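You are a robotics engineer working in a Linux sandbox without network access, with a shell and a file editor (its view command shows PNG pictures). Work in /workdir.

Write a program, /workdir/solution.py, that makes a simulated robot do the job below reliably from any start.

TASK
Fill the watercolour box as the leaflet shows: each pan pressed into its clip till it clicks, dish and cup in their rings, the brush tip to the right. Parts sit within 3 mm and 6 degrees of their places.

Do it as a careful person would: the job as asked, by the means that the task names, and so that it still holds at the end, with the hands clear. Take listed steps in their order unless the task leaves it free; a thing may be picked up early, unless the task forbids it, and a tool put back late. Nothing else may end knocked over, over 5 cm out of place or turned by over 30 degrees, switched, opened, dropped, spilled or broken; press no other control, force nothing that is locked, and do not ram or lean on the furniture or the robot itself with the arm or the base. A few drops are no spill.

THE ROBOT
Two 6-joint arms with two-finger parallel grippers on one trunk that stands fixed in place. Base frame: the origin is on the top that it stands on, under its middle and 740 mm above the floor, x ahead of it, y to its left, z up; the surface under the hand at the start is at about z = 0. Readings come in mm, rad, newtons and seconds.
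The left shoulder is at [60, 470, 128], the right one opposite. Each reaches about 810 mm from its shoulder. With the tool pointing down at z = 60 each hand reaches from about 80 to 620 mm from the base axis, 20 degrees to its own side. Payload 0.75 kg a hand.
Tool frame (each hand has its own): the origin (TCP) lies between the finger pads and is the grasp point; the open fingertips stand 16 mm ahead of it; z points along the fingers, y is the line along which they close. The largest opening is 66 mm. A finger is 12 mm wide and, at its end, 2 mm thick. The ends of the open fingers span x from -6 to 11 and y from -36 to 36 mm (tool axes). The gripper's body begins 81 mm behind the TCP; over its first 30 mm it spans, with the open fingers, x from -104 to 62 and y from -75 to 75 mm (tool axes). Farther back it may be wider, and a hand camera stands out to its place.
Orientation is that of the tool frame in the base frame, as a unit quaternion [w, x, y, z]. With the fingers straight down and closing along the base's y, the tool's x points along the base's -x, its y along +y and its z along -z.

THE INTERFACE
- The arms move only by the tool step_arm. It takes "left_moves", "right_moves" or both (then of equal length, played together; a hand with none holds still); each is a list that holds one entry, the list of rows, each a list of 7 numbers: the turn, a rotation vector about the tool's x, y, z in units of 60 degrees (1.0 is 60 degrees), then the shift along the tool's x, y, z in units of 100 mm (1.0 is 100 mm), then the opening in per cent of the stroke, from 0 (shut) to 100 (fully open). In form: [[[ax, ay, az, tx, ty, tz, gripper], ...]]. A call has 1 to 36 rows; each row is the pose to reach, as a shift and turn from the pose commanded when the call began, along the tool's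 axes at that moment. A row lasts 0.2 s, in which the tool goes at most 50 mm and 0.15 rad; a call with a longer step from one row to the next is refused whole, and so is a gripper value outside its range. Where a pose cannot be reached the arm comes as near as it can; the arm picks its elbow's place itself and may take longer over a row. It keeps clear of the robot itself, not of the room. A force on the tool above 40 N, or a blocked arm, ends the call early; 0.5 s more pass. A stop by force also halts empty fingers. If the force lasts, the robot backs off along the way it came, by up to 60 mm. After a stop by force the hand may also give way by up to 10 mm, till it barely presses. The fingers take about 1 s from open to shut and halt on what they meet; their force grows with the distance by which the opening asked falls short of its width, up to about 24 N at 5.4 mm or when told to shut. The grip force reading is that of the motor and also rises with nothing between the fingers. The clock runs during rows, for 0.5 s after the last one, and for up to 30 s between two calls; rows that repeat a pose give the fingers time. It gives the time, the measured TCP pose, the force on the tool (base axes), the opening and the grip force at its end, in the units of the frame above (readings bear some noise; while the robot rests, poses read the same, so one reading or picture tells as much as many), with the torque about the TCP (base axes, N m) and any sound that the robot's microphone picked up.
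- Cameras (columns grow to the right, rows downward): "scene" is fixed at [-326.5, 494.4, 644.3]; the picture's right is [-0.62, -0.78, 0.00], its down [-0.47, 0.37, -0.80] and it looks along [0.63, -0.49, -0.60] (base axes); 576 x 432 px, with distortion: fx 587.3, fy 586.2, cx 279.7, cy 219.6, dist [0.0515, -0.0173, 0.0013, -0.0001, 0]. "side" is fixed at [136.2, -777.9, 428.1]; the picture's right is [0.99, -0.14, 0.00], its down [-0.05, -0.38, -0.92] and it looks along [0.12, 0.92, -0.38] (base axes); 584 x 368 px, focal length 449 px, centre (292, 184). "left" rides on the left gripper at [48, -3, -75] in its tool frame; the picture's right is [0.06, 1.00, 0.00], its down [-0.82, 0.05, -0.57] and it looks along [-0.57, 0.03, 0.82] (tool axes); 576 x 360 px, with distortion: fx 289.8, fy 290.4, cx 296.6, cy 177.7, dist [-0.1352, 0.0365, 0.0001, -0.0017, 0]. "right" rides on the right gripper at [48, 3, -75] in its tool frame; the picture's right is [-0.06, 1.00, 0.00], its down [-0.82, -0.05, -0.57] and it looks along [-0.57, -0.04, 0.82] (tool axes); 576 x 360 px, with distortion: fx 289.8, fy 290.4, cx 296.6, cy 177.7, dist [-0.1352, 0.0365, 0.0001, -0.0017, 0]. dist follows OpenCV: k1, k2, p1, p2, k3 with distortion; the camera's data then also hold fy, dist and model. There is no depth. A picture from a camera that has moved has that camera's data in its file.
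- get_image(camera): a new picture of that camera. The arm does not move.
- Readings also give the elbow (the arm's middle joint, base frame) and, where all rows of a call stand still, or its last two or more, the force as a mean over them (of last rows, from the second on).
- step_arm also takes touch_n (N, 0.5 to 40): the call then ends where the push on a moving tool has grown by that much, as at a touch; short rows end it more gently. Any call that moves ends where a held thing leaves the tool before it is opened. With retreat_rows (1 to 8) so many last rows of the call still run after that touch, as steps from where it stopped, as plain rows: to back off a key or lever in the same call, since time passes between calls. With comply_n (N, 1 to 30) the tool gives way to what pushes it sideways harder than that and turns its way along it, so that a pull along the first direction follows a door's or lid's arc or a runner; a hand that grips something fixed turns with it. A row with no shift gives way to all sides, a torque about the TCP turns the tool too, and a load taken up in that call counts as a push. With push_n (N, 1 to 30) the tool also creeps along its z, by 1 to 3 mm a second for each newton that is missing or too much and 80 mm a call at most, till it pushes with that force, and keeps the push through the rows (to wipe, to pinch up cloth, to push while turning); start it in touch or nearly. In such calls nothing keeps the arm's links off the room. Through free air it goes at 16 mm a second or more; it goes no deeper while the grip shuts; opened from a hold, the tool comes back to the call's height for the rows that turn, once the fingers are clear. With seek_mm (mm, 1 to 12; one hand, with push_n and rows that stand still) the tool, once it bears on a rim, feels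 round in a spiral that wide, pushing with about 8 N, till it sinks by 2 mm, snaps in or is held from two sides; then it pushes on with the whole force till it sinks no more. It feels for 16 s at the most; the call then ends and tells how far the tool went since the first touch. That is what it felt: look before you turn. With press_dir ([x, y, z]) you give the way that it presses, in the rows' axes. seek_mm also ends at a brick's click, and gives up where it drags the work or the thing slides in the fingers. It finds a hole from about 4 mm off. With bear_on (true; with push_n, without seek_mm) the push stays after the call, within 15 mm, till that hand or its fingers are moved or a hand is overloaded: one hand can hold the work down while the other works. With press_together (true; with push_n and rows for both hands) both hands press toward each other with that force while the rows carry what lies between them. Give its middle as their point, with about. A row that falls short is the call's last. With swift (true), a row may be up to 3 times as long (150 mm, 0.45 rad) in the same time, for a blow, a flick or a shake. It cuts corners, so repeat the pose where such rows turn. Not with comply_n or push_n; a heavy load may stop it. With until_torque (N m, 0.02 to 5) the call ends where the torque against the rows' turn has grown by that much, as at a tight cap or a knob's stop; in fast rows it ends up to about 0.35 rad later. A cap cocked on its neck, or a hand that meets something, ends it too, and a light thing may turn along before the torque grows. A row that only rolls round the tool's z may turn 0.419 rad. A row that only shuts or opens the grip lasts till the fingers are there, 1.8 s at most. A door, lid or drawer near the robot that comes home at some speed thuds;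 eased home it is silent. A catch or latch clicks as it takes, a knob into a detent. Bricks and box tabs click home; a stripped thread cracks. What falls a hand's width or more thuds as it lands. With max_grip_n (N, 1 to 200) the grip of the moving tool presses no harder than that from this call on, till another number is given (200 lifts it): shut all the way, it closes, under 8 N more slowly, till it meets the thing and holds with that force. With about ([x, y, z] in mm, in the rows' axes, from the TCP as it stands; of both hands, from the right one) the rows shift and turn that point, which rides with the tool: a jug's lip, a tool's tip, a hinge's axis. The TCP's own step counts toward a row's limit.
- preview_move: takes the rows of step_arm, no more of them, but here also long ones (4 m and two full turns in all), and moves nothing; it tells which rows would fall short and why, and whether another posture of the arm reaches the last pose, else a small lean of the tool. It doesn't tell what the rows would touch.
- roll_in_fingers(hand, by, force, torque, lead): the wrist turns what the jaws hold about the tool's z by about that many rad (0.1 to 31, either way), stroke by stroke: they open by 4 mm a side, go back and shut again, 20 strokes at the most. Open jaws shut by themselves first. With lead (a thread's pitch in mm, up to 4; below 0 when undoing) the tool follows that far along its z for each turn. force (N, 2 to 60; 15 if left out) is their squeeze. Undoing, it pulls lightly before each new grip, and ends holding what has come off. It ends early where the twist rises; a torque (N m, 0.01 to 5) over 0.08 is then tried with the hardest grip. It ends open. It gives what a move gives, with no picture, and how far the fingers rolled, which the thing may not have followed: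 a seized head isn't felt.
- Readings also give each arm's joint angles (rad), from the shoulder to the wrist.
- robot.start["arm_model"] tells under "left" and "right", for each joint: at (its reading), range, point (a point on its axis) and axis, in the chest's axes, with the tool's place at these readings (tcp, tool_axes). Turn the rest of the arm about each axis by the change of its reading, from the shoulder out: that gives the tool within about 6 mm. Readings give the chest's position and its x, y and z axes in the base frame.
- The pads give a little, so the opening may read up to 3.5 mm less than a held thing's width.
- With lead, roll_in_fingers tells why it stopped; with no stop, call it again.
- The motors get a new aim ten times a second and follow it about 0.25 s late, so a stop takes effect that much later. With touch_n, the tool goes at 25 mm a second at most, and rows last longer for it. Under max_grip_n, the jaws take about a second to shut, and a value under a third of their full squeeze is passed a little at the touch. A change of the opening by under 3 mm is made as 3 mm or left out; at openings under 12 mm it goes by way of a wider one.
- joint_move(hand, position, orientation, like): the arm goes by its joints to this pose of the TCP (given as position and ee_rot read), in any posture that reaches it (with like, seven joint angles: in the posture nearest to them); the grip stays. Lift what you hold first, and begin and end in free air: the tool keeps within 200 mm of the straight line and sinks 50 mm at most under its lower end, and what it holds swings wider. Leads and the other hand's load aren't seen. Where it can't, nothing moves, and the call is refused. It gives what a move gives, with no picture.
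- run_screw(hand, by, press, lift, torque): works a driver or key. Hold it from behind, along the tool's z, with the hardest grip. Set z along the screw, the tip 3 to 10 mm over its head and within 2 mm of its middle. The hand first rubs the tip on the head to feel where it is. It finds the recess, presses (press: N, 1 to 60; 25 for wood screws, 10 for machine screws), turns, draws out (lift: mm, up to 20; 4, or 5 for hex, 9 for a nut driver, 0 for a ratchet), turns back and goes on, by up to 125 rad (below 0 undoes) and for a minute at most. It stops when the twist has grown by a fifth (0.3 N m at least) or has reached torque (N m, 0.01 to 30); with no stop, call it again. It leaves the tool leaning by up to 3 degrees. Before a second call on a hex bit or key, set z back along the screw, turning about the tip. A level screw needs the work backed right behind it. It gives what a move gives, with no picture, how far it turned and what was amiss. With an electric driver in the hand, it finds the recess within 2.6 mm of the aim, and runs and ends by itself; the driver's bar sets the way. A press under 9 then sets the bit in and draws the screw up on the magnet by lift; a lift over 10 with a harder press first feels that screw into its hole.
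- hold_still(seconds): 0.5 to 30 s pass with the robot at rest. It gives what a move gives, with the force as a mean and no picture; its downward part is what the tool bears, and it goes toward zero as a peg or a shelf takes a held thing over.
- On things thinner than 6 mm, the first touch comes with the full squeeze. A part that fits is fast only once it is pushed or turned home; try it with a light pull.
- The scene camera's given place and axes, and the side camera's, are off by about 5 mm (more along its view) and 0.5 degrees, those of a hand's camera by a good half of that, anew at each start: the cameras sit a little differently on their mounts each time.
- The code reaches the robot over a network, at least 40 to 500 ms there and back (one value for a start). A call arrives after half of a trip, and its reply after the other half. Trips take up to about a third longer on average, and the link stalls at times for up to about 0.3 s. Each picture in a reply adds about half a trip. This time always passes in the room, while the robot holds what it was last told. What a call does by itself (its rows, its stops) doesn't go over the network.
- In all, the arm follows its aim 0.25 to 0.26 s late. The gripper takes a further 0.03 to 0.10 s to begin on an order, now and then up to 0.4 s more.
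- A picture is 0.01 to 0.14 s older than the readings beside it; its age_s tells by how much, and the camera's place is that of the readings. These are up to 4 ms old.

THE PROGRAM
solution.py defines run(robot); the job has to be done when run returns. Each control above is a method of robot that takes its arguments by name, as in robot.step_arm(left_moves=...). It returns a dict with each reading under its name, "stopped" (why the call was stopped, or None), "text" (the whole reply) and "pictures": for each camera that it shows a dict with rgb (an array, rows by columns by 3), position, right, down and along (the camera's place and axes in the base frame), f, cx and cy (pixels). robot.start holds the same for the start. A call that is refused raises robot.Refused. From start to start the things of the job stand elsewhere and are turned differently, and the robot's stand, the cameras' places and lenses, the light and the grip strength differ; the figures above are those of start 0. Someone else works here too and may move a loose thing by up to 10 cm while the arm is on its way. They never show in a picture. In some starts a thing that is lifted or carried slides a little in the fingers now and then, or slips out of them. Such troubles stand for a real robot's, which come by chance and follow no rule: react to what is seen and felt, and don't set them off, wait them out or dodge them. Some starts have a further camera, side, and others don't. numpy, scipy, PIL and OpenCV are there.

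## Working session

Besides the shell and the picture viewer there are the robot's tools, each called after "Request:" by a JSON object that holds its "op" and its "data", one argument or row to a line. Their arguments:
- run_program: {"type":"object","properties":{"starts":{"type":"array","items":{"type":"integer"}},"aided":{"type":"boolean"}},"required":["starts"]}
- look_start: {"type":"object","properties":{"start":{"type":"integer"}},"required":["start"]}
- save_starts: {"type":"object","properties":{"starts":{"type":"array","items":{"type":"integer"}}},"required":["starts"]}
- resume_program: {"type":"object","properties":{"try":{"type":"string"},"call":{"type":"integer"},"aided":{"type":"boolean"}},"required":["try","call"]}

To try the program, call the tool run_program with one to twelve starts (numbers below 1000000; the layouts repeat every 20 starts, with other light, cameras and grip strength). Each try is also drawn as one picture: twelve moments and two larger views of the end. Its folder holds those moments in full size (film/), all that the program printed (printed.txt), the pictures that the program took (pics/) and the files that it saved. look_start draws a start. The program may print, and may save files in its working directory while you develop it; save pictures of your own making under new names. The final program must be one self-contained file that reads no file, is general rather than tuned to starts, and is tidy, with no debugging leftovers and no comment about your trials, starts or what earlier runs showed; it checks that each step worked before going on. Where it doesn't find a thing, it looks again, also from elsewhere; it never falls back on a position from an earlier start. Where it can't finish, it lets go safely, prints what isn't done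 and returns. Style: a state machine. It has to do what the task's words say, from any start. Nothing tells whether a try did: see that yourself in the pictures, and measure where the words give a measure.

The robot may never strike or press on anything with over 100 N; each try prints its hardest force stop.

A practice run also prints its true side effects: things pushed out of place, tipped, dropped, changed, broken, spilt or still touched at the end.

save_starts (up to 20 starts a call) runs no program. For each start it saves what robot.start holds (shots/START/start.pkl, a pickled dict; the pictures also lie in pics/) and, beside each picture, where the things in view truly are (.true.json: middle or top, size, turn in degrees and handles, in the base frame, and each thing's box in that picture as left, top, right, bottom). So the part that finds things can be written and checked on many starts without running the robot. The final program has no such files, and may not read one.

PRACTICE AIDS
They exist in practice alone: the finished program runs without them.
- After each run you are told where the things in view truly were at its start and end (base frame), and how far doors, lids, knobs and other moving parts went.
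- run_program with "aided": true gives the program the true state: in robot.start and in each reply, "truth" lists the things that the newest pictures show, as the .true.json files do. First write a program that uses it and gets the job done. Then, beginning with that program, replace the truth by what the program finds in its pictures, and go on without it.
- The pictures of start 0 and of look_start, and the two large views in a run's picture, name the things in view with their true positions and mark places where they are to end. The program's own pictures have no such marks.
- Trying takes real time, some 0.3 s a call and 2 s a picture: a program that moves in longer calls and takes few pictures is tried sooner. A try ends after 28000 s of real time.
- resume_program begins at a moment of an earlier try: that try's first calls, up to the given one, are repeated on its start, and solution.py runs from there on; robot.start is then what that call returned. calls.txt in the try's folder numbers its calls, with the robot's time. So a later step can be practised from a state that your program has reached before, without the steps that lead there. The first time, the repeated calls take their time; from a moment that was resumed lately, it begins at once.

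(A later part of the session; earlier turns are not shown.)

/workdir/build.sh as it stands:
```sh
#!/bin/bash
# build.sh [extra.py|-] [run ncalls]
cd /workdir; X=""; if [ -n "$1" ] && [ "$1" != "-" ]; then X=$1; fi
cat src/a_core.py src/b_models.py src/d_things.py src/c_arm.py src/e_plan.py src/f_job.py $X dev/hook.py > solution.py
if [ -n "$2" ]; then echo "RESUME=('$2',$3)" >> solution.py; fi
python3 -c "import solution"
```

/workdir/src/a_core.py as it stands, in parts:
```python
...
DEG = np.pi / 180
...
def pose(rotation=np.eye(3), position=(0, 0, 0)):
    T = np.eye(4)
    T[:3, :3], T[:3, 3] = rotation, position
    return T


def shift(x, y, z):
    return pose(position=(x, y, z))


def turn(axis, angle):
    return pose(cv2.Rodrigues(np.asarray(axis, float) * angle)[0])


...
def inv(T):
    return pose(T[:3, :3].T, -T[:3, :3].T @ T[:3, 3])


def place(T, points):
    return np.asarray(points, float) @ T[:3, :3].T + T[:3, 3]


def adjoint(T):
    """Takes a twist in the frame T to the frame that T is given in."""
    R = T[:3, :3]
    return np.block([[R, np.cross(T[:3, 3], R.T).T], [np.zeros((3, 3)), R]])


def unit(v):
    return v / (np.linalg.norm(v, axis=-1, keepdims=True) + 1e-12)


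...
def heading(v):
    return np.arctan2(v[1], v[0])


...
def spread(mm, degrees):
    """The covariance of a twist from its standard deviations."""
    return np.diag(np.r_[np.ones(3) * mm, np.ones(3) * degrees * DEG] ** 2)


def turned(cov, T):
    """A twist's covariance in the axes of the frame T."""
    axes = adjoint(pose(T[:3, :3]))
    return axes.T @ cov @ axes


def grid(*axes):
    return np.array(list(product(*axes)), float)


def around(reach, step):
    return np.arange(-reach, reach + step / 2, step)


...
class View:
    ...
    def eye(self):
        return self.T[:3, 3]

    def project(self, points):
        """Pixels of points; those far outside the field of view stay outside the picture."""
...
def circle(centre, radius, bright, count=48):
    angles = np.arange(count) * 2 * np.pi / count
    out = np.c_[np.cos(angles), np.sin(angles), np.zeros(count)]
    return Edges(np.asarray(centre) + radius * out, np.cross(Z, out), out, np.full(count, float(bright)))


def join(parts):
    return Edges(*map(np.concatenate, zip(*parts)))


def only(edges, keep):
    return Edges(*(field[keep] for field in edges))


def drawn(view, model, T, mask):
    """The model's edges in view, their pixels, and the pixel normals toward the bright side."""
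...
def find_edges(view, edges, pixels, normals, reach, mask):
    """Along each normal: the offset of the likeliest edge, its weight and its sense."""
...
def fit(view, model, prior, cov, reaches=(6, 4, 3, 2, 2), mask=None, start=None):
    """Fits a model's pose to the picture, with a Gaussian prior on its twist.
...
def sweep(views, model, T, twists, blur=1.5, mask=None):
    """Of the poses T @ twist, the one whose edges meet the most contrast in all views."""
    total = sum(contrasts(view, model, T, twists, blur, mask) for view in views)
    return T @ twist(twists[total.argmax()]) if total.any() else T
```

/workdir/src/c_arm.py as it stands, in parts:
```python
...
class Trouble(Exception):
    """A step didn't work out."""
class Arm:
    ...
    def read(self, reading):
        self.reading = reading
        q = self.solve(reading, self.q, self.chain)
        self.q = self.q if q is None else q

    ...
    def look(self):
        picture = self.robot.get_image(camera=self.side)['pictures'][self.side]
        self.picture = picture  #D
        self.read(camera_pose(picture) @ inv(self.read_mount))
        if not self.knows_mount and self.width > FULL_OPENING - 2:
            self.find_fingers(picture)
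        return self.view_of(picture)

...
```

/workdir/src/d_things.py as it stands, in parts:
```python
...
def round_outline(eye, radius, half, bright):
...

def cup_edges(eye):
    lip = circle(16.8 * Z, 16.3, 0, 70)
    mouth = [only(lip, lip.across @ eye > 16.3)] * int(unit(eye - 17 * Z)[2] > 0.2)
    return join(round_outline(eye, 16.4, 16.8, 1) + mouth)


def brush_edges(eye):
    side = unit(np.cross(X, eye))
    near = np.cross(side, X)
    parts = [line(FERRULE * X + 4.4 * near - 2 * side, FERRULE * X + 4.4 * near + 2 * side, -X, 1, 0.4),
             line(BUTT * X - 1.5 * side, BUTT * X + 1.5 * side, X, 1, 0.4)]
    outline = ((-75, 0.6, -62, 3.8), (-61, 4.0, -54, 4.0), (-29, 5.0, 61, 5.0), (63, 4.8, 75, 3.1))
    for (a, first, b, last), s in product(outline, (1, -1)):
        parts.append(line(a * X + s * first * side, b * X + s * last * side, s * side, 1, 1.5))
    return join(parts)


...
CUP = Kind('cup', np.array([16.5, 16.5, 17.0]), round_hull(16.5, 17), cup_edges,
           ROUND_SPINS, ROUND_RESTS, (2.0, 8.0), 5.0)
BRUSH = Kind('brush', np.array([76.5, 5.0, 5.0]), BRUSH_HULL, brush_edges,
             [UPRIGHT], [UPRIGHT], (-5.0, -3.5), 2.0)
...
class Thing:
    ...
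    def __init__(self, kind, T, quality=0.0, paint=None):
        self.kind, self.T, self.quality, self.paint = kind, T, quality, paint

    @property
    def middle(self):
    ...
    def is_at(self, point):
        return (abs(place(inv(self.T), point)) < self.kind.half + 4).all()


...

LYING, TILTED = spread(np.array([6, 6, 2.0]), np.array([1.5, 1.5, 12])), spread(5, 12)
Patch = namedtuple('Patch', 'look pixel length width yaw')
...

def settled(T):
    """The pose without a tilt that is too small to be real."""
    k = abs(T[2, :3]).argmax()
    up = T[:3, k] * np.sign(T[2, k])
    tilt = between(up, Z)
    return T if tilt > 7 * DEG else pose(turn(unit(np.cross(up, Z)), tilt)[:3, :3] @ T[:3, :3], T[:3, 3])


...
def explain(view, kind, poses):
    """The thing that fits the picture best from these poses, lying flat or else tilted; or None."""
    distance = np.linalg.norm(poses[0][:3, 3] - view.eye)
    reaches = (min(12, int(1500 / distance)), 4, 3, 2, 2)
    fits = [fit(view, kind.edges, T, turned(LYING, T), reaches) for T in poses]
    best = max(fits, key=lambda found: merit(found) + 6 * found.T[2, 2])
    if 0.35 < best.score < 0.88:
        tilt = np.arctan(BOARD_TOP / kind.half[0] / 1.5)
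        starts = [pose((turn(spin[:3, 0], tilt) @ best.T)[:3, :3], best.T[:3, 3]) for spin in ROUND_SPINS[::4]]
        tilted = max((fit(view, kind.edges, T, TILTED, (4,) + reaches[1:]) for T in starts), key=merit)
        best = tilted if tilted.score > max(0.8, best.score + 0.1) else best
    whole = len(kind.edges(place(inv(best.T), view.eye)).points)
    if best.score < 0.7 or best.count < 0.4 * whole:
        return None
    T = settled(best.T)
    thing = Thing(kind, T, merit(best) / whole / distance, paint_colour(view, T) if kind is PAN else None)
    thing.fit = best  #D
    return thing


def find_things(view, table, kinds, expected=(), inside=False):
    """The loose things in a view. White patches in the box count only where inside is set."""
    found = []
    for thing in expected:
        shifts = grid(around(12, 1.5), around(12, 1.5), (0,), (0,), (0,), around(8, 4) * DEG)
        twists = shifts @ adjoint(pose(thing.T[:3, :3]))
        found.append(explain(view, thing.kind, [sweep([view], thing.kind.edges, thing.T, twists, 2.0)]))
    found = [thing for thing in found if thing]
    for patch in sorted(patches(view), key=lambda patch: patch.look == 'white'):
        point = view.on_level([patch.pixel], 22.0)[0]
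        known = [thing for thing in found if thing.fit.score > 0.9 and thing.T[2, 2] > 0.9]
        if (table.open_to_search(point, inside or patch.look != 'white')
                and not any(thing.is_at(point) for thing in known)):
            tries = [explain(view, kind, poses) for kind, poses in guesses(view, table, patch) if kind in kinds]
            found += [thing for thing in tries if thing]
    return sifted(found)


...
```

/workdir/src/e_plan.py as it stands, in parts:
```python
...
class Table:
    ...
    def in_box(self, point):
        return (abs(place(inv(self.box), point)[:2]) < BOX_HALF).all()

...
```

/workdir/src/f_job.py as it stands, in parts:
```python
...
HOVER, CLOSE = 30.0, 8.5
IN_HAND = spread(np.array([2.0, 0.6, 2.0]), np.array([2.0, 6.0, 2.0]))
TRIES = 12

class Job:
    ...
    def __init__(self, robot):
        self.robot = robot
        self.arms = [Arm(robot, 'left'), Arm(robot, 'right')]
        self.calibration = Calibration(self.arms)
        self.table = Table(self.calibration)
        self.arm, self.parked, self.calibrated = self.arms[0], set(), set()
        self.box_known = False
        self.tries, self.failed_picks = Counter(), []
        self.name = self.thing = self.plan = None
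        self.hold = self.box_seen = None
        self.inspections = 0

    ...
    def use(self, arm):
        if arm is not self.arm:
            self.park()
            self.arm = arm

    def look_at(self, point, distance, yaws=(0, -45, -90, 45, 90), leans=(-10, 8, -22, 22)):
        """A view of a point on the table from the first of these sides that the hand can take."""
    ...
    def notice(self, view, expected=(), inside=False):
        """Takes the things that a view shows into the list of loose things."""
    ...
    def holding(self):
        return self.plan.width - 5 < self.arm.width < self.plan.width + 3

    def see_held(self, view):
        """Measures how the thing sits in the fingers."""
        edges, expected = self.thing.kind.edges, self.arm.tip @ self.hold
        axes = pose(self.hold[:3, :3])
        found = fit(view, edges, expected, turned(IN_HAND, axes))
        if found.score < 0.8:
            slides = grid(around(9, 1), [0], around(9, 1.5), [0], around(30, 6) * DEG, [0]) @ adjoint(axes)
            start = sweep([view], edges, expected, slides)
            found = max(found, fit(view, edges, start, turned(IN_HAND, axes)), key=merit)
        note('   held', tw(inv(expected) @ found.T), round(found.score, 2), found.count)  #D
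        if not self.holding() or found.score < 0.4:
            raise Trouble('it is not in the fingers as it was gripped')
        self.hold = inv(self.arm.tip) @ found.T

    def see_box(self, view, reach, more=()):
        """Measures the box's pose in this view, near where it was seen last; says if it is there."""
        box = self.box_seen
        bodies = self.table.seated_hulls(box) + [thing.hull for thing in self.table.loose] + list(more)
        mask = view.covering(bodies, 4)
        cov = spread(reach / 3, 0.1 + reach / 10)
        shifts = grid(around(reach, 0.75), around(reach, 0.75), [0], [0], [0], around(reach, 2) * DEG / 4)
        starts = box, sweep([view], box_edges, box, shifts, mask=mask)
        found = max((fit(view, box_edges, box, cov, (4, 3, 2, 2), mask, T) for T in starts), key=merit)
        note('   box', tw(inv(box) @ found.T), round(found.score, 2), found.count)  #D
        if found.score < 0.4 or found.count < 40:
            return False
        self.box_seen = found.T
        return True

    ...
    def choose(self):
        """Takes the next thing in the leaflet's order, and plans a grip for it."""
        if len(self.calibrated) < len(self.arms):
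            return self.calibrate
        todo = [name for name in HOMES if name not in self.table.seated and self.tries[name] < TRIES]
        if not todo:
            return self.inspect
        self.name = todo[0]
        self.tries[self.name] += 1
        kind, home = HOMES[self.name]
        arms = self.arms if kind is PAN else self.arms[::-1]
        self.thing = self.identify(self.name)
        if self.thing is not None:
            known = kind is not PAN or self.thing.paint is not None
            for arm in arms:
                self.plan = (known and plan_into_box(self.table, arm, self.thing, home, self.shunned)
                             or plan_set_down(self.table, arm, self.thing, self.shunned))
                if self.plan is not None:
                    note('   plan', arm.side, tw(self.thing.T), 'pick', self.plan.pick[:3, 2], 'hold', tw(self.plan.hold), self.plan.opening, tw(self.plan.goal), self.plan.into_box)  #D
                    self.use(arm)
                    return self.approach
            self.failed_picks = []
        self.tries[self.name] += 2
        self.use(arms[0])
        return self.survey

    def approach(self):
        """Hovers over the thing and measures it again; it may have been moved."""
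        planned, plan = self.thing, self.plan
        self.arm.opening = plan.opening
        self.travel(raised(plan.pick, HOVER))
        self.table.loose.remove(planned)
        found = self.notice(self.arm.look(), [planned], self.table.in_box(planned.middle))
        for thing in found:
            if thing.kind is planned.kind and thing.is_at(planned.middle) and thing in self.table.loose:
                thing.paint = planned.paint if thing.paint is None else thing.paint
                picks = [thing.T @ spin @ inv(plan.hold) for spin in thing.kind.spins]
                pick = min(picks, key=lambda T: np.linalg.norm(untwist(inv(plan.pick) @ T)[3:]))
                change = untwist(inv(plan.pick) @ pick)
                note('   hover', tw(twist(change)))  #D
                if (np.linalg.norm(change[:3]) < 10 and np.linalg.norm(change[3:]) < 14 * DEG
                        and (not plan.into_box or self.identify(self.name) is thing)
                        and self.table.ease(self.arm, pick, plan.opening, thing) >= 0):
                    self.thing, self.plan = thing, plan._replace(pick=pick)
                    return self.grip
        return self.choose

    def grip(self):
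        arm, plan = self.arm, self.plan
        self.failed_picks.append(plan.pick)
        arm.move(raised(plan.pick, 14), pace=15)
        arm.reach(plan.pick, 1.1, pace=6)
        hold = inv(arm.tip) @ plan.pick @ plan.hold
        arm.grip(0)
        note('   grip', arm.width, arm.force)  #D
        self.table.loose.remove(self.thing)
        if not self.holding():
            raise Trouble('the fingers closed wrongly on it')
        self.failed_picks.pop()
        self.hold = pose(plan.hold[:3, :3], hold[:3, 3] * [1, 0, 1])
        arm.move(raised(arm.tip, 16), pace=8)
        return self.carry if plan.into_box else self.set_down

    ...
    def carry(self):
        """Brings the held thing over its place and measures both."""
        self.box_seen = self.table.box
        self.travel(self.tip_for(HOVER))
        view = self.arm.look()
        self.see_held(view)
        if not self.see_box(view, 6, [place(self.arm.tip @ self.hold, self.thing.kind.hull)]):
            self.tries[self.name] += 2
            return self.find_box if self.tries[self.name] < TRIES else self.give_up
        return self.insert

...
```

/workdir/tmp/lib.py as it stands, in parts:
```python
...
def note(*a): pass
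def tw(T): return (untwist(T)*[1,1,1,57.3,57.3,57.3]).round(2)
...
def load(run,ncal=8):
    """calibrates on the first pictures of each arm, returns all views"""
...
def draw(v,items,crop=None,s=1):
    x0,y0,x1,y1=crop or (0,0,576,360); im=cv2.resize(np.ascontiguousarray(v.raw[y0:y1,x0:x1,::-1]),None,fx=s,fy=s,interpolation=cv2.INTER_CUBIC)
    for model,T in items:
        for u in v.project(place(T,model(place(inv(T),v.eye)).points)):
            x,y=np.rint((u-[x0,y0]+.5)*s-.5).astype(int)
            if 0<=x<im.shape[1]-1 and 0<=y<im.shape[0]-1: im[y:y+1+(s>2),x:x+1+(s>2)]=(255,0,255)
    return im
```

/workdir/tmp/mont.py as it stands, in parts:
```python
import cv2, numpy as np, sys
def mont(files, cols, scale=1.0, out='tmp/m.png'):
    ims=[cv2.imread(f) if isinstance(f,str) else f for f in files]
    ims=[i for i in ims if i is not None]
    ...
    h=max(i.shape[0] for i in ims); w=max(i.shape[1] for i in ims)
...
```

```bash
        if isinstance(rep,tuple) or n=='preview_move': continue
        for t in rep.get('truth') or []:
            if not any(t['centre']==o['centre'] for o in truth): truth.append(t)
        if n!='get_image':
            for a in arms.values(): a.take(rep)
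        elif kw['camera'] in arms:
            a=arms[kw['camera']]; r.get_image=lambda camera:rep
            if ps==0:
                if seen[a.side]>=ncal: continue
                v=a.look(); seen[a.side]+=1; f=C.search(a,v)[1] if first else C.track(a,v); first=False
                if C.sure(f): C.update(a,f)
            else:
                v=a.look(); v.i=i+1; v.side=a.side; v.tip=a.tip; v.raw=a.picture['rgb']; v.width=a.width; V.append(v)
    return C,arms,V,truth
def draw(v,items,crop=None,s=1):
    x0,y0,x1,y1=crop or (0,0,576,360); im=cv2.resize(np.ascontiguousarray(v.raw[y0:y1,x0:x1,::-1]),None,fx=s,fy=s,interpolation=cv2.INTER_CUBIC)
    for model,T in items:
        for u in v.project(place(T,model(place(inv(T),v.eye)).points)):
            x,y=np.rint((u-[x0,y0]+.5)*s-.5).astype(int)
            if 0<=x<im.shape[1]-1 and 0<=y<im.shape[0]-1: im[y:y+1+(s>2),x:x+1+(s>2)]=(255,0,255)
    return im
E
cat > tmp/d1.py <<'E'
exec(open('tmp/lib.py').read())
C,arms,V,truth=load('006_start13'); tb=Table(C); tb.views=[v for v in V if 11<=v.i<=27 or 52<=v.i<=70]
t=time.time(); tb.find_board_and_leaflet(); print(time.time()-t,tw(tb.board),tw(tb.leaflet),tw(C.box))
for t in truth: print(t['name'],t['centre'],t['yaw'],t['tilt'])
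for v in V:
    if v.i<23 or 44<v.i<64: continue
    t=time.time(); F=find_things(v,tb,[PAN,DISH,CUP,BRUSH]); print('--',v.i,round(time.time()-t,2),len(patches(v)))
    for f in F: print('  ',f.kind.name,f.middle,f.T[:3,2],round(heading(f.T[:3,0])/DEG),round(f.fit.score,2),f.fit.count,f.paint)
E
export OMP_NUM_THREADS=1 OPENBLAS_NUM_THREADS=1; python3 tmp/d1.py
```

```text
6.311866044998169 [318.12 -40.36   0.     0.     0.    -0.25] [495.17 -93.06   0.     0.     0.    -2.5 ] [294.12 -42.36   0.     0.     0.    -0.42]
porcelain mixing dish [430.0, -157.0, 20.0] 144.0 0
copper water cup [347.0, -279.0, 29.0] 106.0 0
pocket brush [225.0, -297.0, 23.0] -90.0 5
paint pan [305.0, 161.0, 18.0] -86.0 0
paint pan [126.0, 207.0, 6.0] -141.0 0
paint pan [366.0, 114.0, 18.0] 95.0 0
paint pan [153.0, 50.0, 10.0] 48.0 90
paint pan [375.0, 265.0, 18.0] -94.0 0
paint pan [375.0, 161.0, 18.0] -91.0 0
paint pan [174.0, 290.0, 14.0] -53.0 37
paint pan [292.0, 207.0, 18.0] -43.0 0
paint pan [189.0, 154.0, 18.0] 8.0 0
paint pan [275.0, 109.0, 18.0] -120.0 0
enamel paint box [295.0, -40.0, 20.0] -90.0 0
watercolour ware board [320.0, -40.0, 12.0] -90.0 0
watercolour box leaflet [587.0, -93.0, 133.0] -92.0 0
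-- 23 3.18 21
   cup [ 345.09 -281.97   28.58] [-0. -0.  1.] 4 0.88 148 None
   brush [ 222.81 -300.76   23.2 ] [0. 0. 1.] 90 0.82 144 None
   dish [ 430.06 -159.05   19.92] [-0. -0. -1.] 20 1.0 59 None
-- 25 2.86 63
   brush [ 222.13 -297.11   23.21] [-0. -0.  1.] 89 0.84 156 None
   cup [ 355.74 -280.59   25.25] [-0.45 -0.01  0.89] 112 0.85 124 None
-- 27 2.19 49
   cup [ 347.01 -280.3    28.78] [-0.16  0.04  0.99] 48 0.84 135 None
   dish [ 428.59 -158.79   19.04] [0. 0. 1.] 74 0.86 107 None
-- 30 0.64 56
   dish [ 428.03 -159.93   20.61] [0. 0. 1.] 50 1.0 160 None
-- 34 0.99 56
   dish [ 428.07 -159.87   20.07] [-0. -0.  1.] 20 0.96 171 None
   cup [ 344.77 -280.3    29.99] [ 0. -0.  1.] 52 0.87 145 None
-- 37 1.08 28
   cup [ 343.98 -280.28   28.59] [ 0. -0.  1.] 166 0.71 64 None
-- 39 1.97 54
   cup [ 344.98 -281.53   27.16] [ 0. -0. -1.] 33 0.75 100 None
-- 41 2.14 11
   brush [ 222.69 -296.55   23.24] [-0. -0.  1.] 90 0.85 115 None
-- 43 1.51 37
   brush [ 220.78 -296.44   26.53] [-0. -0.  1.] 88 0.92 171 None
   cup [ 344.5  -281.96   29.19] [-0. -0.  1.] 175 0.92 153 None
-- 64 1.3 37
   pan [189.6  152.53  17.19] [ 0. -0.  1.] 98 1.0 192 [142.    78.52  47.88]
   pan [175.81 289.55  12.01] [-0.58 -0.03  0.81] 49 1.0 192 [ 27.92 145.43 153.83]
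   pan [127.34 205.74   4.08] [ 0. -0.  1.] 129 0.97 186 [252.89 128.92  36.5 ]
   pan [293.61 204.71  16.72] [0. 0. 1.] 47 0.99 191 [ 56.45 155.97  49.74]
   pan [275.3  106.82  17.67] [ 0. -0.  1.] 149 0.99 191 [40.86 36.58 38.14]
   pan [306.36 158.34  16.69] [-0. -0.  1.] 3 0.98 188 [254.21 241.01  21.08]
   pan [376.2  157.92  17.65] [ 0. -0.  1.] -2 1.0 192 [ 52.46  82.44 222.94]
   pan [367.31 110.78  17.06] [-0. -0.  1.] 4 0.99 190 [238.29  37.62  34.12]
   pan [376.42 262.41  17.59] [0. 0. 1.] 176 0.97 187 [128.59  55.33 173.33]
-- 66 1.74 55
   pan [189.48 152.57  17.47] [ 0. -0.  1.] 97 0.99 191 [141.93  82.77  56.22]
   pan [175.07 289.64  11.04] [-0.56 -0.01  0.83] 49 1.0 192 [ 28.98 143.48 151.21]
   pan [305.78 158.45  16.84] [-0. -0.  1.] 3 1.0 192 [254.48 232.69  28.79]
   pan [293.35 204.74  16.38] [0. 0. 1.] 47 0.97 186 [ 55.8  154.04  48.82]
   pan [376.38 262.34  17.36] [0. 0. 1.] 176 1.0 192 [123.76  50.51 168.28]
   pan [376.09 157.82  17.13] [ 0. -0.  1.] 178 0.99 191 [ 48.04  78.14 215.95]
   pan [152.8   50.04  14.52] [-1.   -0.08 -0.  ] 5 0.95 105 None
   pan [126.43 205.5    4.51] [-0. -0.  1.] 130 0.92 142 [244.7  119.1   19.05]
   pan [366.67 110.86  17.48] [ 0. -0.  1.] 5 0.99 142 [239.94  37.95  35.3 ]
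-- 68 0.66 66
   pan [293.03 204.41  17.29] [ 0. -0.  1.] 47 0.98 188 [ 61.76 156.78  56.74]
   pan [275.41 106.39  17.04] [ 0. -0.  1.] 149 0.99 191 [67.46 62.98 66.78]
   pan [376.83 262.13  16.96] [0. 0. 1.] 176 1.0 192 [123.04  50.58 166.02]
   pan [375.91 157.72  17.37] [-0. -0.  1.] 178 0.99 190 [ 51.91  80.03 216.19]
   pan [306.26 157.98  15.77] [0. 0. 1.] 4 0.9 173 [254.33 233.8   35.1 ]
-- 70 0.25 34
   pan [376.55 262.06  17.31] [0. 0. 1.] 176 1.0 192 [111.99  44.5  154.19]
   pan [375.92 157.86  17.31] [ 0. -0.  1.] 178 1.0 192 [ 54.1   79.95 206.26]
   pan [366.54 110.96  17.58] [ 0. -0.  1.] 5 0.99 190 [227.64  52.09  52.34]
-- 73 0.37 16
   pan [126.79 206.54   5.52] [0. 0. 1.] 129 1.0 172 [217.34 103.88  15.35]
   pan [189.08 153.4   17.74] [-0.  0.  1.] 98 1.0 192 [111.24  59.35  33.85]
-- 75 1.81 46
   pan [126.53 206.77   6.08] [0. 0. 1.] 129 0.99 190 [242.6  123.57  39.28]
   pan [175.19 289.76  14.08] [ 0.59 -0.04 -0.81] 48 0.99 109 None
   pan [189.26 153.17  17.76] [ 0. -0.  1.] 98 0.99 191 [137.42  79.27  52.53]
   pan [275.94 106.83  17.74] [ 0. -0.  1.] 150 0.91 175 None
   pan [305.8  159.16  17.59] [-0.  0.  1.] 3 0.99 137 None
   pan [367.02 111.39  17.88] [ 0. -0.  1.] 5 0.89 170 None
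-- 77 0.59 24
   pan [152.15  48.89   9.47] [ 1.    0.03 -0.  ] 92 1.0 76 None
   pan [189.3  152.5   17.86] [-0. -0.  1.] 98 1.0 192 [119.34  60.76  29.39]
   pan [274.86 107.15  18.01] [-0.  0.  1.] 150 0.99 190 [43.99 39.45 40.37]
-- 81 0.76 21
   pan [153.28  48.59  10.48] [-1.   -0.03  0.  ] 92 0.89 98 None
-- 84 0.84 15
   pan [175.15 289.59  14.31] [-0.61  0.01  0.79] 49 1.0 192 [ 27.43 135.37 143.64]
   pan [189.26 153.91  18.17] [ 0. -0.  1.] 98 1.0 116 [142.84  85.9   62.35]
-- 86 0.7 10
   pan [174.99 289.14  13.9 ] [-0.61  0.02  0.79] 49 1.0 192 [ 22.74 127.89 135.93]
-- 89 1.35 51
   pan [275.19 107.53  17.59] [-0. -0.  1.] 149 1.0 172 [30.29 27.24 28.68]
   pan [190.05 152.84  17.45] [ 0. -0.  1.] 98 1.0 147 [121.35  61.17  28.25]
   pan [365.75 111.83  17.97] [-0.  0.  1.] -175 1.0 103 [207.95  30.14  26.47]
```

```bash
cd /workdir && export OMP_NUM_THREADS=1 OPENBLAS_NUM_THREADS=1; cat > tmp/d2.py <<'E'
exec(open('tmp/lib.py').read())
C,arms,V,truth=load('006_start13'); W={v.i:v for v in V}
ims=[]
def cr(v,kind,T,h=50,s=4):
    u=v.project(T[:3,3]).astype(int); x0,y0=max(0,u[0]-h),max(0,u[1]-h)
    a=draw(v,[(kind.edges,T)],(x0,y0,x0+2*h,y0+2*h),s)
    m=cv2.resize(np.clip(v.rgb.min(2)[y0:y0+2*h,x0:x0+2*h]*2,0,255).astype(np.uint8),None,fx=s,fy=s,interpolation=cv2.INTER_CUBIC)
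    return a,cv2.cvtColor(m,cv2.COLOR_GRAY2BGR)
cup=shift(344.5,-281.3,29)
for i in(23,25,27,34,37,39):
    f=fit(W[i],cup_edges,cup,spread(1,.5)); print(i,tw(f.T),f.score); ims+=cr(W[i],CUP,f.T,45,4)
mont(ims,4)
E
python3 tmp/d2.py
```

```text
23 [ 344.73 -281.95   28.88   -0.09    0.16    0.  ] 0.8622754491017964
25 [ 344.24 -282.36   28.15   -0.15    0.15    0.  ] 0.7771084337349398
27 [ 343.74 -281.39   27.83   -0.31    0.05    0.  ] 0.5845070422535211
34 [ 344.18 -281.04   29.53   -0.06   -0.56   -0.  ] 0.8502994011976048
37 [ 344.05 -280.3    28.82   -0.07   -0.04    0.  ] 0.7666666666666667
39 [ 344.92 -281.6    27.55   -0.05    0.28    0.  ] 0.6890243902439024
```

View /workdir/tmp/m.png

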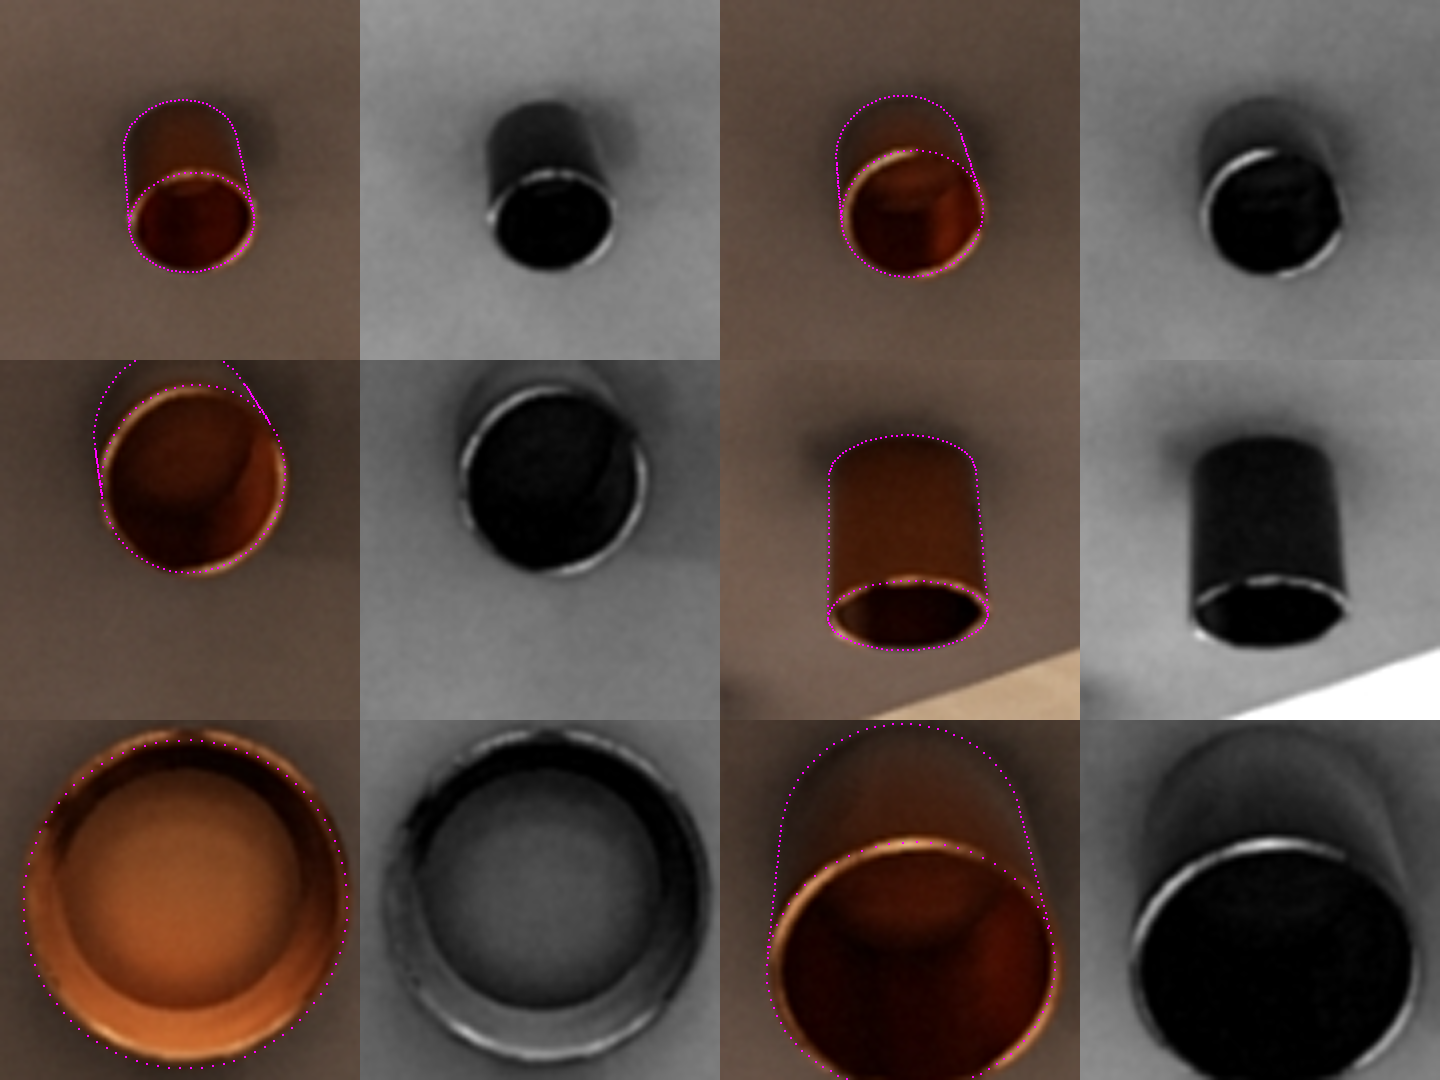

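```bash
cd /workdir && export OMP_NUM_THREADS=1 OPENBLAS_NUM_THREADS=1; python3 - <<'E'
s=open('src/d_things.py').read()
old=s[s.index('def cup_edges'):s.index('def brush_edges')]
new='''def cup_edges(eye):
    """The copper mirrors the table where it is seen at a glance, so there only the mouth counts."""
    outline, facing = join(round_outline(eye, 16.3, 16.8, 1)), unit(eye - 17 * Z)[2]
    if facing < 0.2:
        return outline
    wall = only(outline, (outline.points[:, 2] < 14) & (facing < 0.8))
    return join([circle(16.8 * Z, 15.3, 1, 90), wall])


'''
s=s.replace(old,new)
s=s.replace("np.array([6, 6, 2.0])","np.array([6, 6, 0.8])")
open('src/d_things.py','w').write(s)
s=open('src/f_job.py').read()
old=s[s.index('    def see_held'):s.index('    def see_box')]
new='''    def see_held(self, view):
        """Measures how the thing sits in the fingers; it may have slid since it was gripped."""
        edges, expected = self.thing.kind.edges, self.arm.tip @ self.gripped
        axes = pose(self.gripped[:3, :3])
        found = fit(view, edges, expected, turned(IN_HAND, axes))
        if found.score < 0.8:
            slides = grid(around(9, 1), [0], around(9, 1.5), [0], around(30, 6) * DEG, [0]) @ adjoint(axes)
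            slid = fit(view, edges, sweep([view], edges, expected, slides), turned(4 * IN_HAND, axes))
            if slid.score > found.score + 0.15:
                found, self.gripped = slid, inv(self.arm.tip) @ slid.T
        note('   held', tw(inv(self.arm.tip) @ found.T @ inv(self.plan.hold)), round(found.score, 2), found.count)  #D
        if not self.holding() or found.score < 0.4:
            raise Trouble('it is not in the fingers as it was gripped')
        self.hold = inv(self.arm.tip) @ found.T

'''
s=s.replace(old,new)
s=s.replace("IN_HAND = spread(np.array([2.0, 0.6, 2.0]), np.array([2.0, 6.0, 2.0]))","IN_HAND = spread(np.array([1.0, 0.6, 0.8]), np.array([1.5, 2.5, 1.5]))")
s=s.replace("self.hold = self.box_seen = None","self.gripped = self.hold = self.box_seen = None")
s=s.replace("        self.hold = pose(plan.hold[:3, :3], hold[:3, 3] * [1, 0, 1])","        self.gripped = self.hold = pose(plan.hold[:3, :3], hold[:3, 3] * [1, 0, 1])")
open('src/f_job.py','w').write(s)
E
python3 tmp/d1.py | grep -v "^paint\|   pan" | head -48; ./build.sh
```

```text
6.092741012573242 [318.12 -40.36   0.     0.     0.    -0.25] [495.17 -93.06   0.     0.     0.    -2.5 ] [294.12 -42.36   0.     0.     0.    -0.42]
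porcelain mixing dish [430.0, -157.0, 20.0] 144.0 0
copper water cup [347.0, -279.0, 29.0] 106.0 0
pocket brush [225.0, -297.0, 23.0] -90.0 5
enamel paint box [295.0, -40.0, 20.0] -90.0 0
watercolour ware board [320.0, -40.0, 12.0] -90.0 0
watercolour box leaflet [587.0, -93.0, 133.0] -92.0 0
-- 23 3.53 21
   cup [ 345.16 -281.67   28.98] [-0. -0.  1.] 4 0.87 149 None
   brush [ 222.85 -300.64   23.03] [0. 0. 1.] 90 0.82 144 None
   dish [ 429.99 -159.09   19.98] [-0. -0. -1.] 20 1.0 59 None
-- 25 2.11 63
   cup [ 344.28 -282.02   28.92] [-0. -0.  1.] 5 0.91 82 None
   brush [ 222.14 -297.12   23.05] [-0. -0.  1.] 89 0.84 156 None
-- 27 1.74 49
   cup [ 344.01 -281.4    28.92] [ 0. -0.  1.] 97 0.89 80 None
   dish [ 428.24 -159.24   19.77] [0. 0. 1.] 74 0.87 108 None
-- 30 0.6 56
   dish [ 428.03 -159.93   20.56] [-0.  0.  1.] 50 1.0 160 None
-- 34 0.96 56
   dish [ 428.07 -159.88   20.06] [-0. -0.  1.] 20 0.96 171 None
   cup [ 344.04 -281.56   29.42] [0. 0. 1.] 52 1.0 173 None
-- 37 1.1 28
   cup [ 344.1  -281.18   29.12] [0. 0. 1.] 166 0.76 68 None
-- 39 0.91 54
   cup [ 344.35 -281.17   28.86] [ 0. -0.  1.] 58 0.92 83 None
-- 41 2.32 11
   brush [ 222.49 -297.76   16.97] [-0.    0.13  0.99] 90 0.97 138 None
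-- 43 1.42 37
   brush [ 220.83 -296.45   26.43] [-0. -0.  1.] 88 0.92 172 None
   cup [ 345.12 -281.82   29.07] [-0. -0.  1.] 175 0.94 161 None
-- 64 1.37 37
-- 66 1.65 55
-- 68 0.8 66
-- 70 0.24 34
-- 73 0.36 16
-- 75 1.94 46
-- 77 0.65 24
-- 81 0.76 21
-- 84 0.68 15
-- 86 0.85 10
-- 89 1.56 51
```

```bash
cd /workdir && export OMP_NUM_THREADS=1 OPENBLAS_NUM_THREADS=1; cat > tmp/d3.py <<'E'
exec(open('tmp/lib.py').read())
C,arms,V,truth=load('006_start13'); W={v.i:v for v in V}
T0=shift(222.4,-297,23)@turn(Z,90*DEG); ims=[]
for i in(23,25,41,43):
    v=W[i]; f=fit(v,brush_edges,T0,spread(np.array([2,2,.01]),np.array([.01,.01,2])),(6,4,3,3,3,3)); print(i,tw(f.T),f.score,v.eye)
    e,px,n=drawn(v,brush_edges,f.T,None); o,w,s=find_edges(v,e,px,n,3,None)
    mmpx=np.linalg.norm(place(f.T,e.points)-v.eye,axis=1)/290
    for a,b in((-76,-70),(-70,-62),(-61,-53),(-29,-10),(-10,30),(30,61),(62,69),(69,76)):
        r=[]
        for sd in(1,-1):
            k=(e.points[:,0]>=a)&(e.points[:,0]<=b)&(np.sign(e.across[:,1])==sd)&(abs(e.across[:,0])<.5); r.append((np.median((o*mmpx)[k&(w>0)]).round(2) if (k&(w>0)).any() else None,(w[k]>0).sum(),k.sum()))
        print('  ',a,b,*[f'{x[0]} {x[1]}/{x[2]}' for x in r],sep='\t')
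    for sd in(1,-1):
        k=e.across[:,0]*sd>.5; print('   end',sd,(o*mmpx)[k&(w>0)].mean().round(2) if k.any() else None)
    if i>40: ims.append(draw(v,[(brush_edges,f.T)],(150,0,470,270),3))
mont(ims,2)
E
python3 tmp/d3.py 2>&1 | grep -v Warn
```

```text
23 [ 222.89 -296.6    23.     -0.      0.     89.55] 0.8176470588235294 [ 145.82 -301.51  291.89]
  	-76	-70	0.99 4/4	0.62 4/4
  	-70	-62	0.57 5/5	0.33 5/5
  	-61	-53	0.48 5/5	0.22 5/5
  	-29	-10	-0.21 13/13	0.07 13/13
  	-10	30	-0.22 27/27	0.02 27/27
  	30	61	-0.16 21/21	-0.19 21/21
  	62	69	-0.2 4/4	-0.22 5/5
  	69	76	None 0/0	-0.13 1/2
   end 1 None
   end -1 -0.12
25 [ 222.13 -297.18   23.     -0.      0.     89.48] 0.8064516129032258 [ 221.97 -300.94  284.17]
  	-76	-70	0.47 4/4	1.31 4/4
  	-70	-62	0.28 5/5	1.11 5/5
  	-61	-53	-0.06 5/5	0.75 5/5
  	-29	-10	-0.2 13/13	-0.17 13/13
  	-10	30	-0.26 27/27	-0.2 27/27
  	30	61	-0.22 21/21	-0.21 21/21
  	62	69	-0.53 5/5	-0.2 5/5
  	69	76	-0.35 5/5	-0.37 5/5
   end 1 -0.32
   end -1 -0.35
41 [ 222.69 -296.63   23.     -0.      0.     89.67] 0.7313432835820896 [ 227.63 -296.87  158.72]
  	-76	-70	0.64 4/4	0.46 4/4
  	-70	-62	0.5 5/5	0.11 5/5
  	-61	-53	0.34 5/5	0.09 5/5
  	-29	-10	-0.36 13/13	-0.3 13/13
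  	-10	30	-0.34 27/27	-0.35 27/27
  	30	61	0.17 8/8	-0.31 8/8
  	62	69	None 0/0	None 0/0
  	69	76	None 0/0	None 0/0
   end 1 None
   end -1 -0.25
43 [ 222.59 -297.04   23.      0.     -0.     89.4 ] 0.7204301075268817 [ 152.07 -298.08  154.36]
  	-76	-70	0.46 4/4	-0.75 4/4
  	-70	-62	0.19 5/5	0.72 5/5
  	-61	-53	-0.1 5/5	0.34 5/5
  	-29	-10	-0.37 13/13	-0.11 13/13
  	-10	30	-0.29 27/27	-0.01 27/27
  	30	61	-0.12 21/21	-0.28 21/21
  	62	69	-0.23 5/5	-0.42 5/5
  	69	76	-0.25 5/5	-0.13 5/5
   end 1 0.42
   end -1 -0.05
```

```bash
cd /workdir && export OMP_NUM_THREADS=1 OPENBLAS_NUM_THREADS=1; sed -i 's/outline = ((-75, 0.6, -62, 3.8), (-61, 4.0, -54, 4.0), (-29, 5.0, 61, 5.0), (63, 4.8, 75, 3.1))/outline = ((-73, 1.8, -62, 4.2), (-61, 4.3, -54, 4.3), (-28, 4.8, 61, 4.8), (63, 4.6, 75, 2.95))/' src/d_things.py; cat > tmp/d3.py <<'E'
exec(open('tmp/lib.py').read())
C,arms,V,truth=load('006_start13'); W={v.i:v for v in V}
T0=shift(222.4,-297,23)@turn(Z,89.5*DEG); ims=[]
for i in(23,25,41,43):
    v=W[i]
    for z in(17,23):
        T=T0.copy(); T[:3,3]=v.eye+(T0[:3,3]-v.eye)*(z-v.eye[2])/(23-v.eye[2])
        f=fit(v,brush_edges,T,turned(LYING,T),(6,4,3,2,2)); print(i,z,tw(f.T),round(f.score,2),f.count,np.sqrt(np.diag(f.cov))*[1,1,1,57,57,57])
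E
python3 tmp/d3.py; ./build.sh
```

```text
23 17 [ 224.55 -296.84   17.04   -0.05    0.05   89.41] 0.84 142 [0.35 0.26 0.8  1.49 1.39 0.43]
23 23 [ 222.89 -296.43   22.99   -0.15    0.15   89.44] 0.84 140 [0.34 0.26 0.8  1.49 1.39 0.43]
25 17 [ 222.16 -297.23   17.35    0.82   -0.83   89.49] 0.85 155 [0.3  0.11 0.77 1.49 1.21 0.14]
25 23 [ 222.22 -297.03   22.92   -0.48    0.47   89.55] 0.9 163 [0.26 0.1  0.75 1.49 0.97 0.13]
41 17 [ 222.51 -297.59   17.11   -0.7     0.7    89.64] 0.99 132 [0.24 0.07 0.79 1.49 1.1  0.12]
41 23 [ 222.72 -296.48   22.97   -0.32    0.32   89.62] 0.97 126 [0.24 0.07 0.79 1.49 1.02 0.12]
43 17 [ 225.65 -298.05   17.41    0.19   -0.21   89.66] 0.88 161 [0.24 0.41 0.75 1.49 0.94 0.5 ]
43 23 [ 222.6  -297.03   23.17    0.25   -0.29   89.7 ] 0.93 170 [0.22 0.32 0.59 1.49 0.61 0.33]
```

```bash
cd /workdir && python3 - <<'E'
s=open('src/d_things.py').read()
s=s.replace('''        self.kind, self.T, self.quality, self.paint = kind, T, quality, paint
''','''        self.kind, self.T, self.quality, self.paint = kind, T, quality, paint
        self.side_views = None
''')
s=s.replace('''def find_things(''','''def triangulated(thing, views):
    """A thing's pose from several views, which tell its height better than one does."""
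    T, cov = thing.T, turned(spread(4, np.array([3, 3, 6])), thing.T)
    for view in views:
        found = fit(view, thing.kind.edges, T, cov, (8, 5, 3, 2, 2))
        if found.score < 0.7:
            return thing.T
        T, cov = found.T, found.cov + spread(0.3, 0.2)
    return settled(T, 2.5 * DEG)


def find_things(''')
s=s.replace('''def settled(T):''','''def settled(T, noise):''').replace("return T if tilt > 7 * DEG else","return T if tilt > noise else").replace("T = settled(best.T)","T = settled(best.T, 7 * DEG)")
open('src/d_things.py','w').write(s)
s=open('src/f_job.py').read()
s=s.replace('''        if self.thing is not None:
            known = kind''','''        if self.thing is not None:
            if self.thing.side_views is None and (kind is BRUSH or self.thing.T[2, 2] < 0.99):
                self.use(arms[0])
                return self.examine
            known = kind''')
s=s.replace('''    def approach(self):''','''    def examine(self):
        """Takes a slanting look at a thing whose height or top a view from above leaves in doubt."""
        doubted = self.thing
        across = doubted.T[:3, 2 if abs(doubted.T[2, 2]) < 0.7 else 1]
        yaws = heading(-across) / DEG * self.side + np.array([0, 180, 40, -40, 140, -140])
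        view = self.look_at(doubted.middle, 175, yaws, (15, 5))
        doubted.side_views = []
        if view is not None:
            self.table.loose.remove(doubted)
            for thing in self.notice(view, [doubted], self.table.in_box(doubted.middle)):
                thing.side_views = [view] if thing.is_at(doubted.middle) else None
        return self.choose

    def approach(self):''')
s=s.replace('''        found = self.notice(self.arm.look(), [planned], self.table.in_box(planned.middle))
        for thing in found:
''','''        view = self.arm.look()
        for thing in self.notice(view, [planned], self.table.in_box(planned.middle)):
''')
s=s.replace('''                thing.paint = planned.paint if thing.paint is None else thing.paint
''','''                thing.paint = planned.paint if thing.paint is None else thing.paint
                thing.side_views = planned.side_views
                if thing.side_views:
                    thing.T = triangulated(thing, [view, *thing.side_views])
                    note('   tri', tw(thing.T))  #D
''')
s=s.replace("TRIES = 12","TRIES = 16")
open('src/f_job.py','w').write(s)
E
./build.sh
```

```text
(no output)
```

Request:
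{"op": "run_program", "data": {
  "starts": [0],
  "aided": true
}}

```text
start 0: the program ran to its end; ended at 515 s after 354 calls; force stops 0; side effects: none; picture: runs/012_start0/film.png
truly, at the start (base frame, mm): porcelain mixing dish middle [367.0, -177.0, 20.0], turned -154.0 degrees; copper water cup middle [396.0, -259.0, 29.0], turned -153.0 degrees; pocket brush middle [226.0, -246.0, 23.0], turned -90.0 degrees; paint pan middle [323.0, 222.0, 18.0], turned 162.0 degrees; paint pan middle [254.0, 241.0, 18.0], turned 98.0 degrees; paint pan middle [427.0, 192.0, 18.0], turned -177.0 degrees; paint pan middle [191.0, 162.0, 18.0], turned -88.0 degrees; paint pan middle [381.0, 291.0, 18.0], turned 77.0 degrees; paint pan middle [375.0, 211.0, 18.0], turned -91.0 degrees; paint pan middle [182.0, 316.0, 18.0], turned -74.0 degrees; paint pan middle [305.0, 263.0, 18.0], turned -93.0 degrees; paint pan middle [189.0, 225.0, 18.0], turned -20.0 degrees; paint pan middle [270.0, 150.0, 18.0], turned -79.0 degrees; enamel paint box middle [295.0, 10.0, 20.0], turned -90.0 degrees; watercolour ware board middle [320.0, 10.0, 12.0], turned -90.0 degrees; watercolour box leaflet middle [590.0, 62.0, 133.0], turned -86.0 degrees
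truly, at the end (base frame, mm): porcelain mixing dish middle [335.0, -60.0, 24.0], turned -158.0 degrees; copper water cup middle [275.0, -62.0, 33.0], turned -150.0 degrees; pocket brush middle [237.0, 32.0, 27.0], turned -89.0 degrees; paint pan middle [335.0, 94.0, 22.0], turned 90.0 degrees; paint pan middle [335.0, 68.0, 22.0], turned 91.0 degrees; paint pan middle [336.0, 42.0, 22.0], turned 90.0 degrees; paint pan middle [336.0, 16.0, 22.0], turned 91.0 degrees; paint pan middle [336.0, -10.0, 22.0], turned 91.0 degrees; paint pan middle [279.0, 94.0, 22.0], turned -90.0 degrees; paint pan middle [279.0, 68.0, 22.0], turned 91.0 degrees; paint pan middle [280.0, 42.0, 22.0], turned -89.0 degrees; paint pan middle [280.0, 16.0, 22.0], turned -89.0 degrees; paint pan middle [280.0, -10.0, 22.0], turned 91.0 degrees
The box is filled.
```

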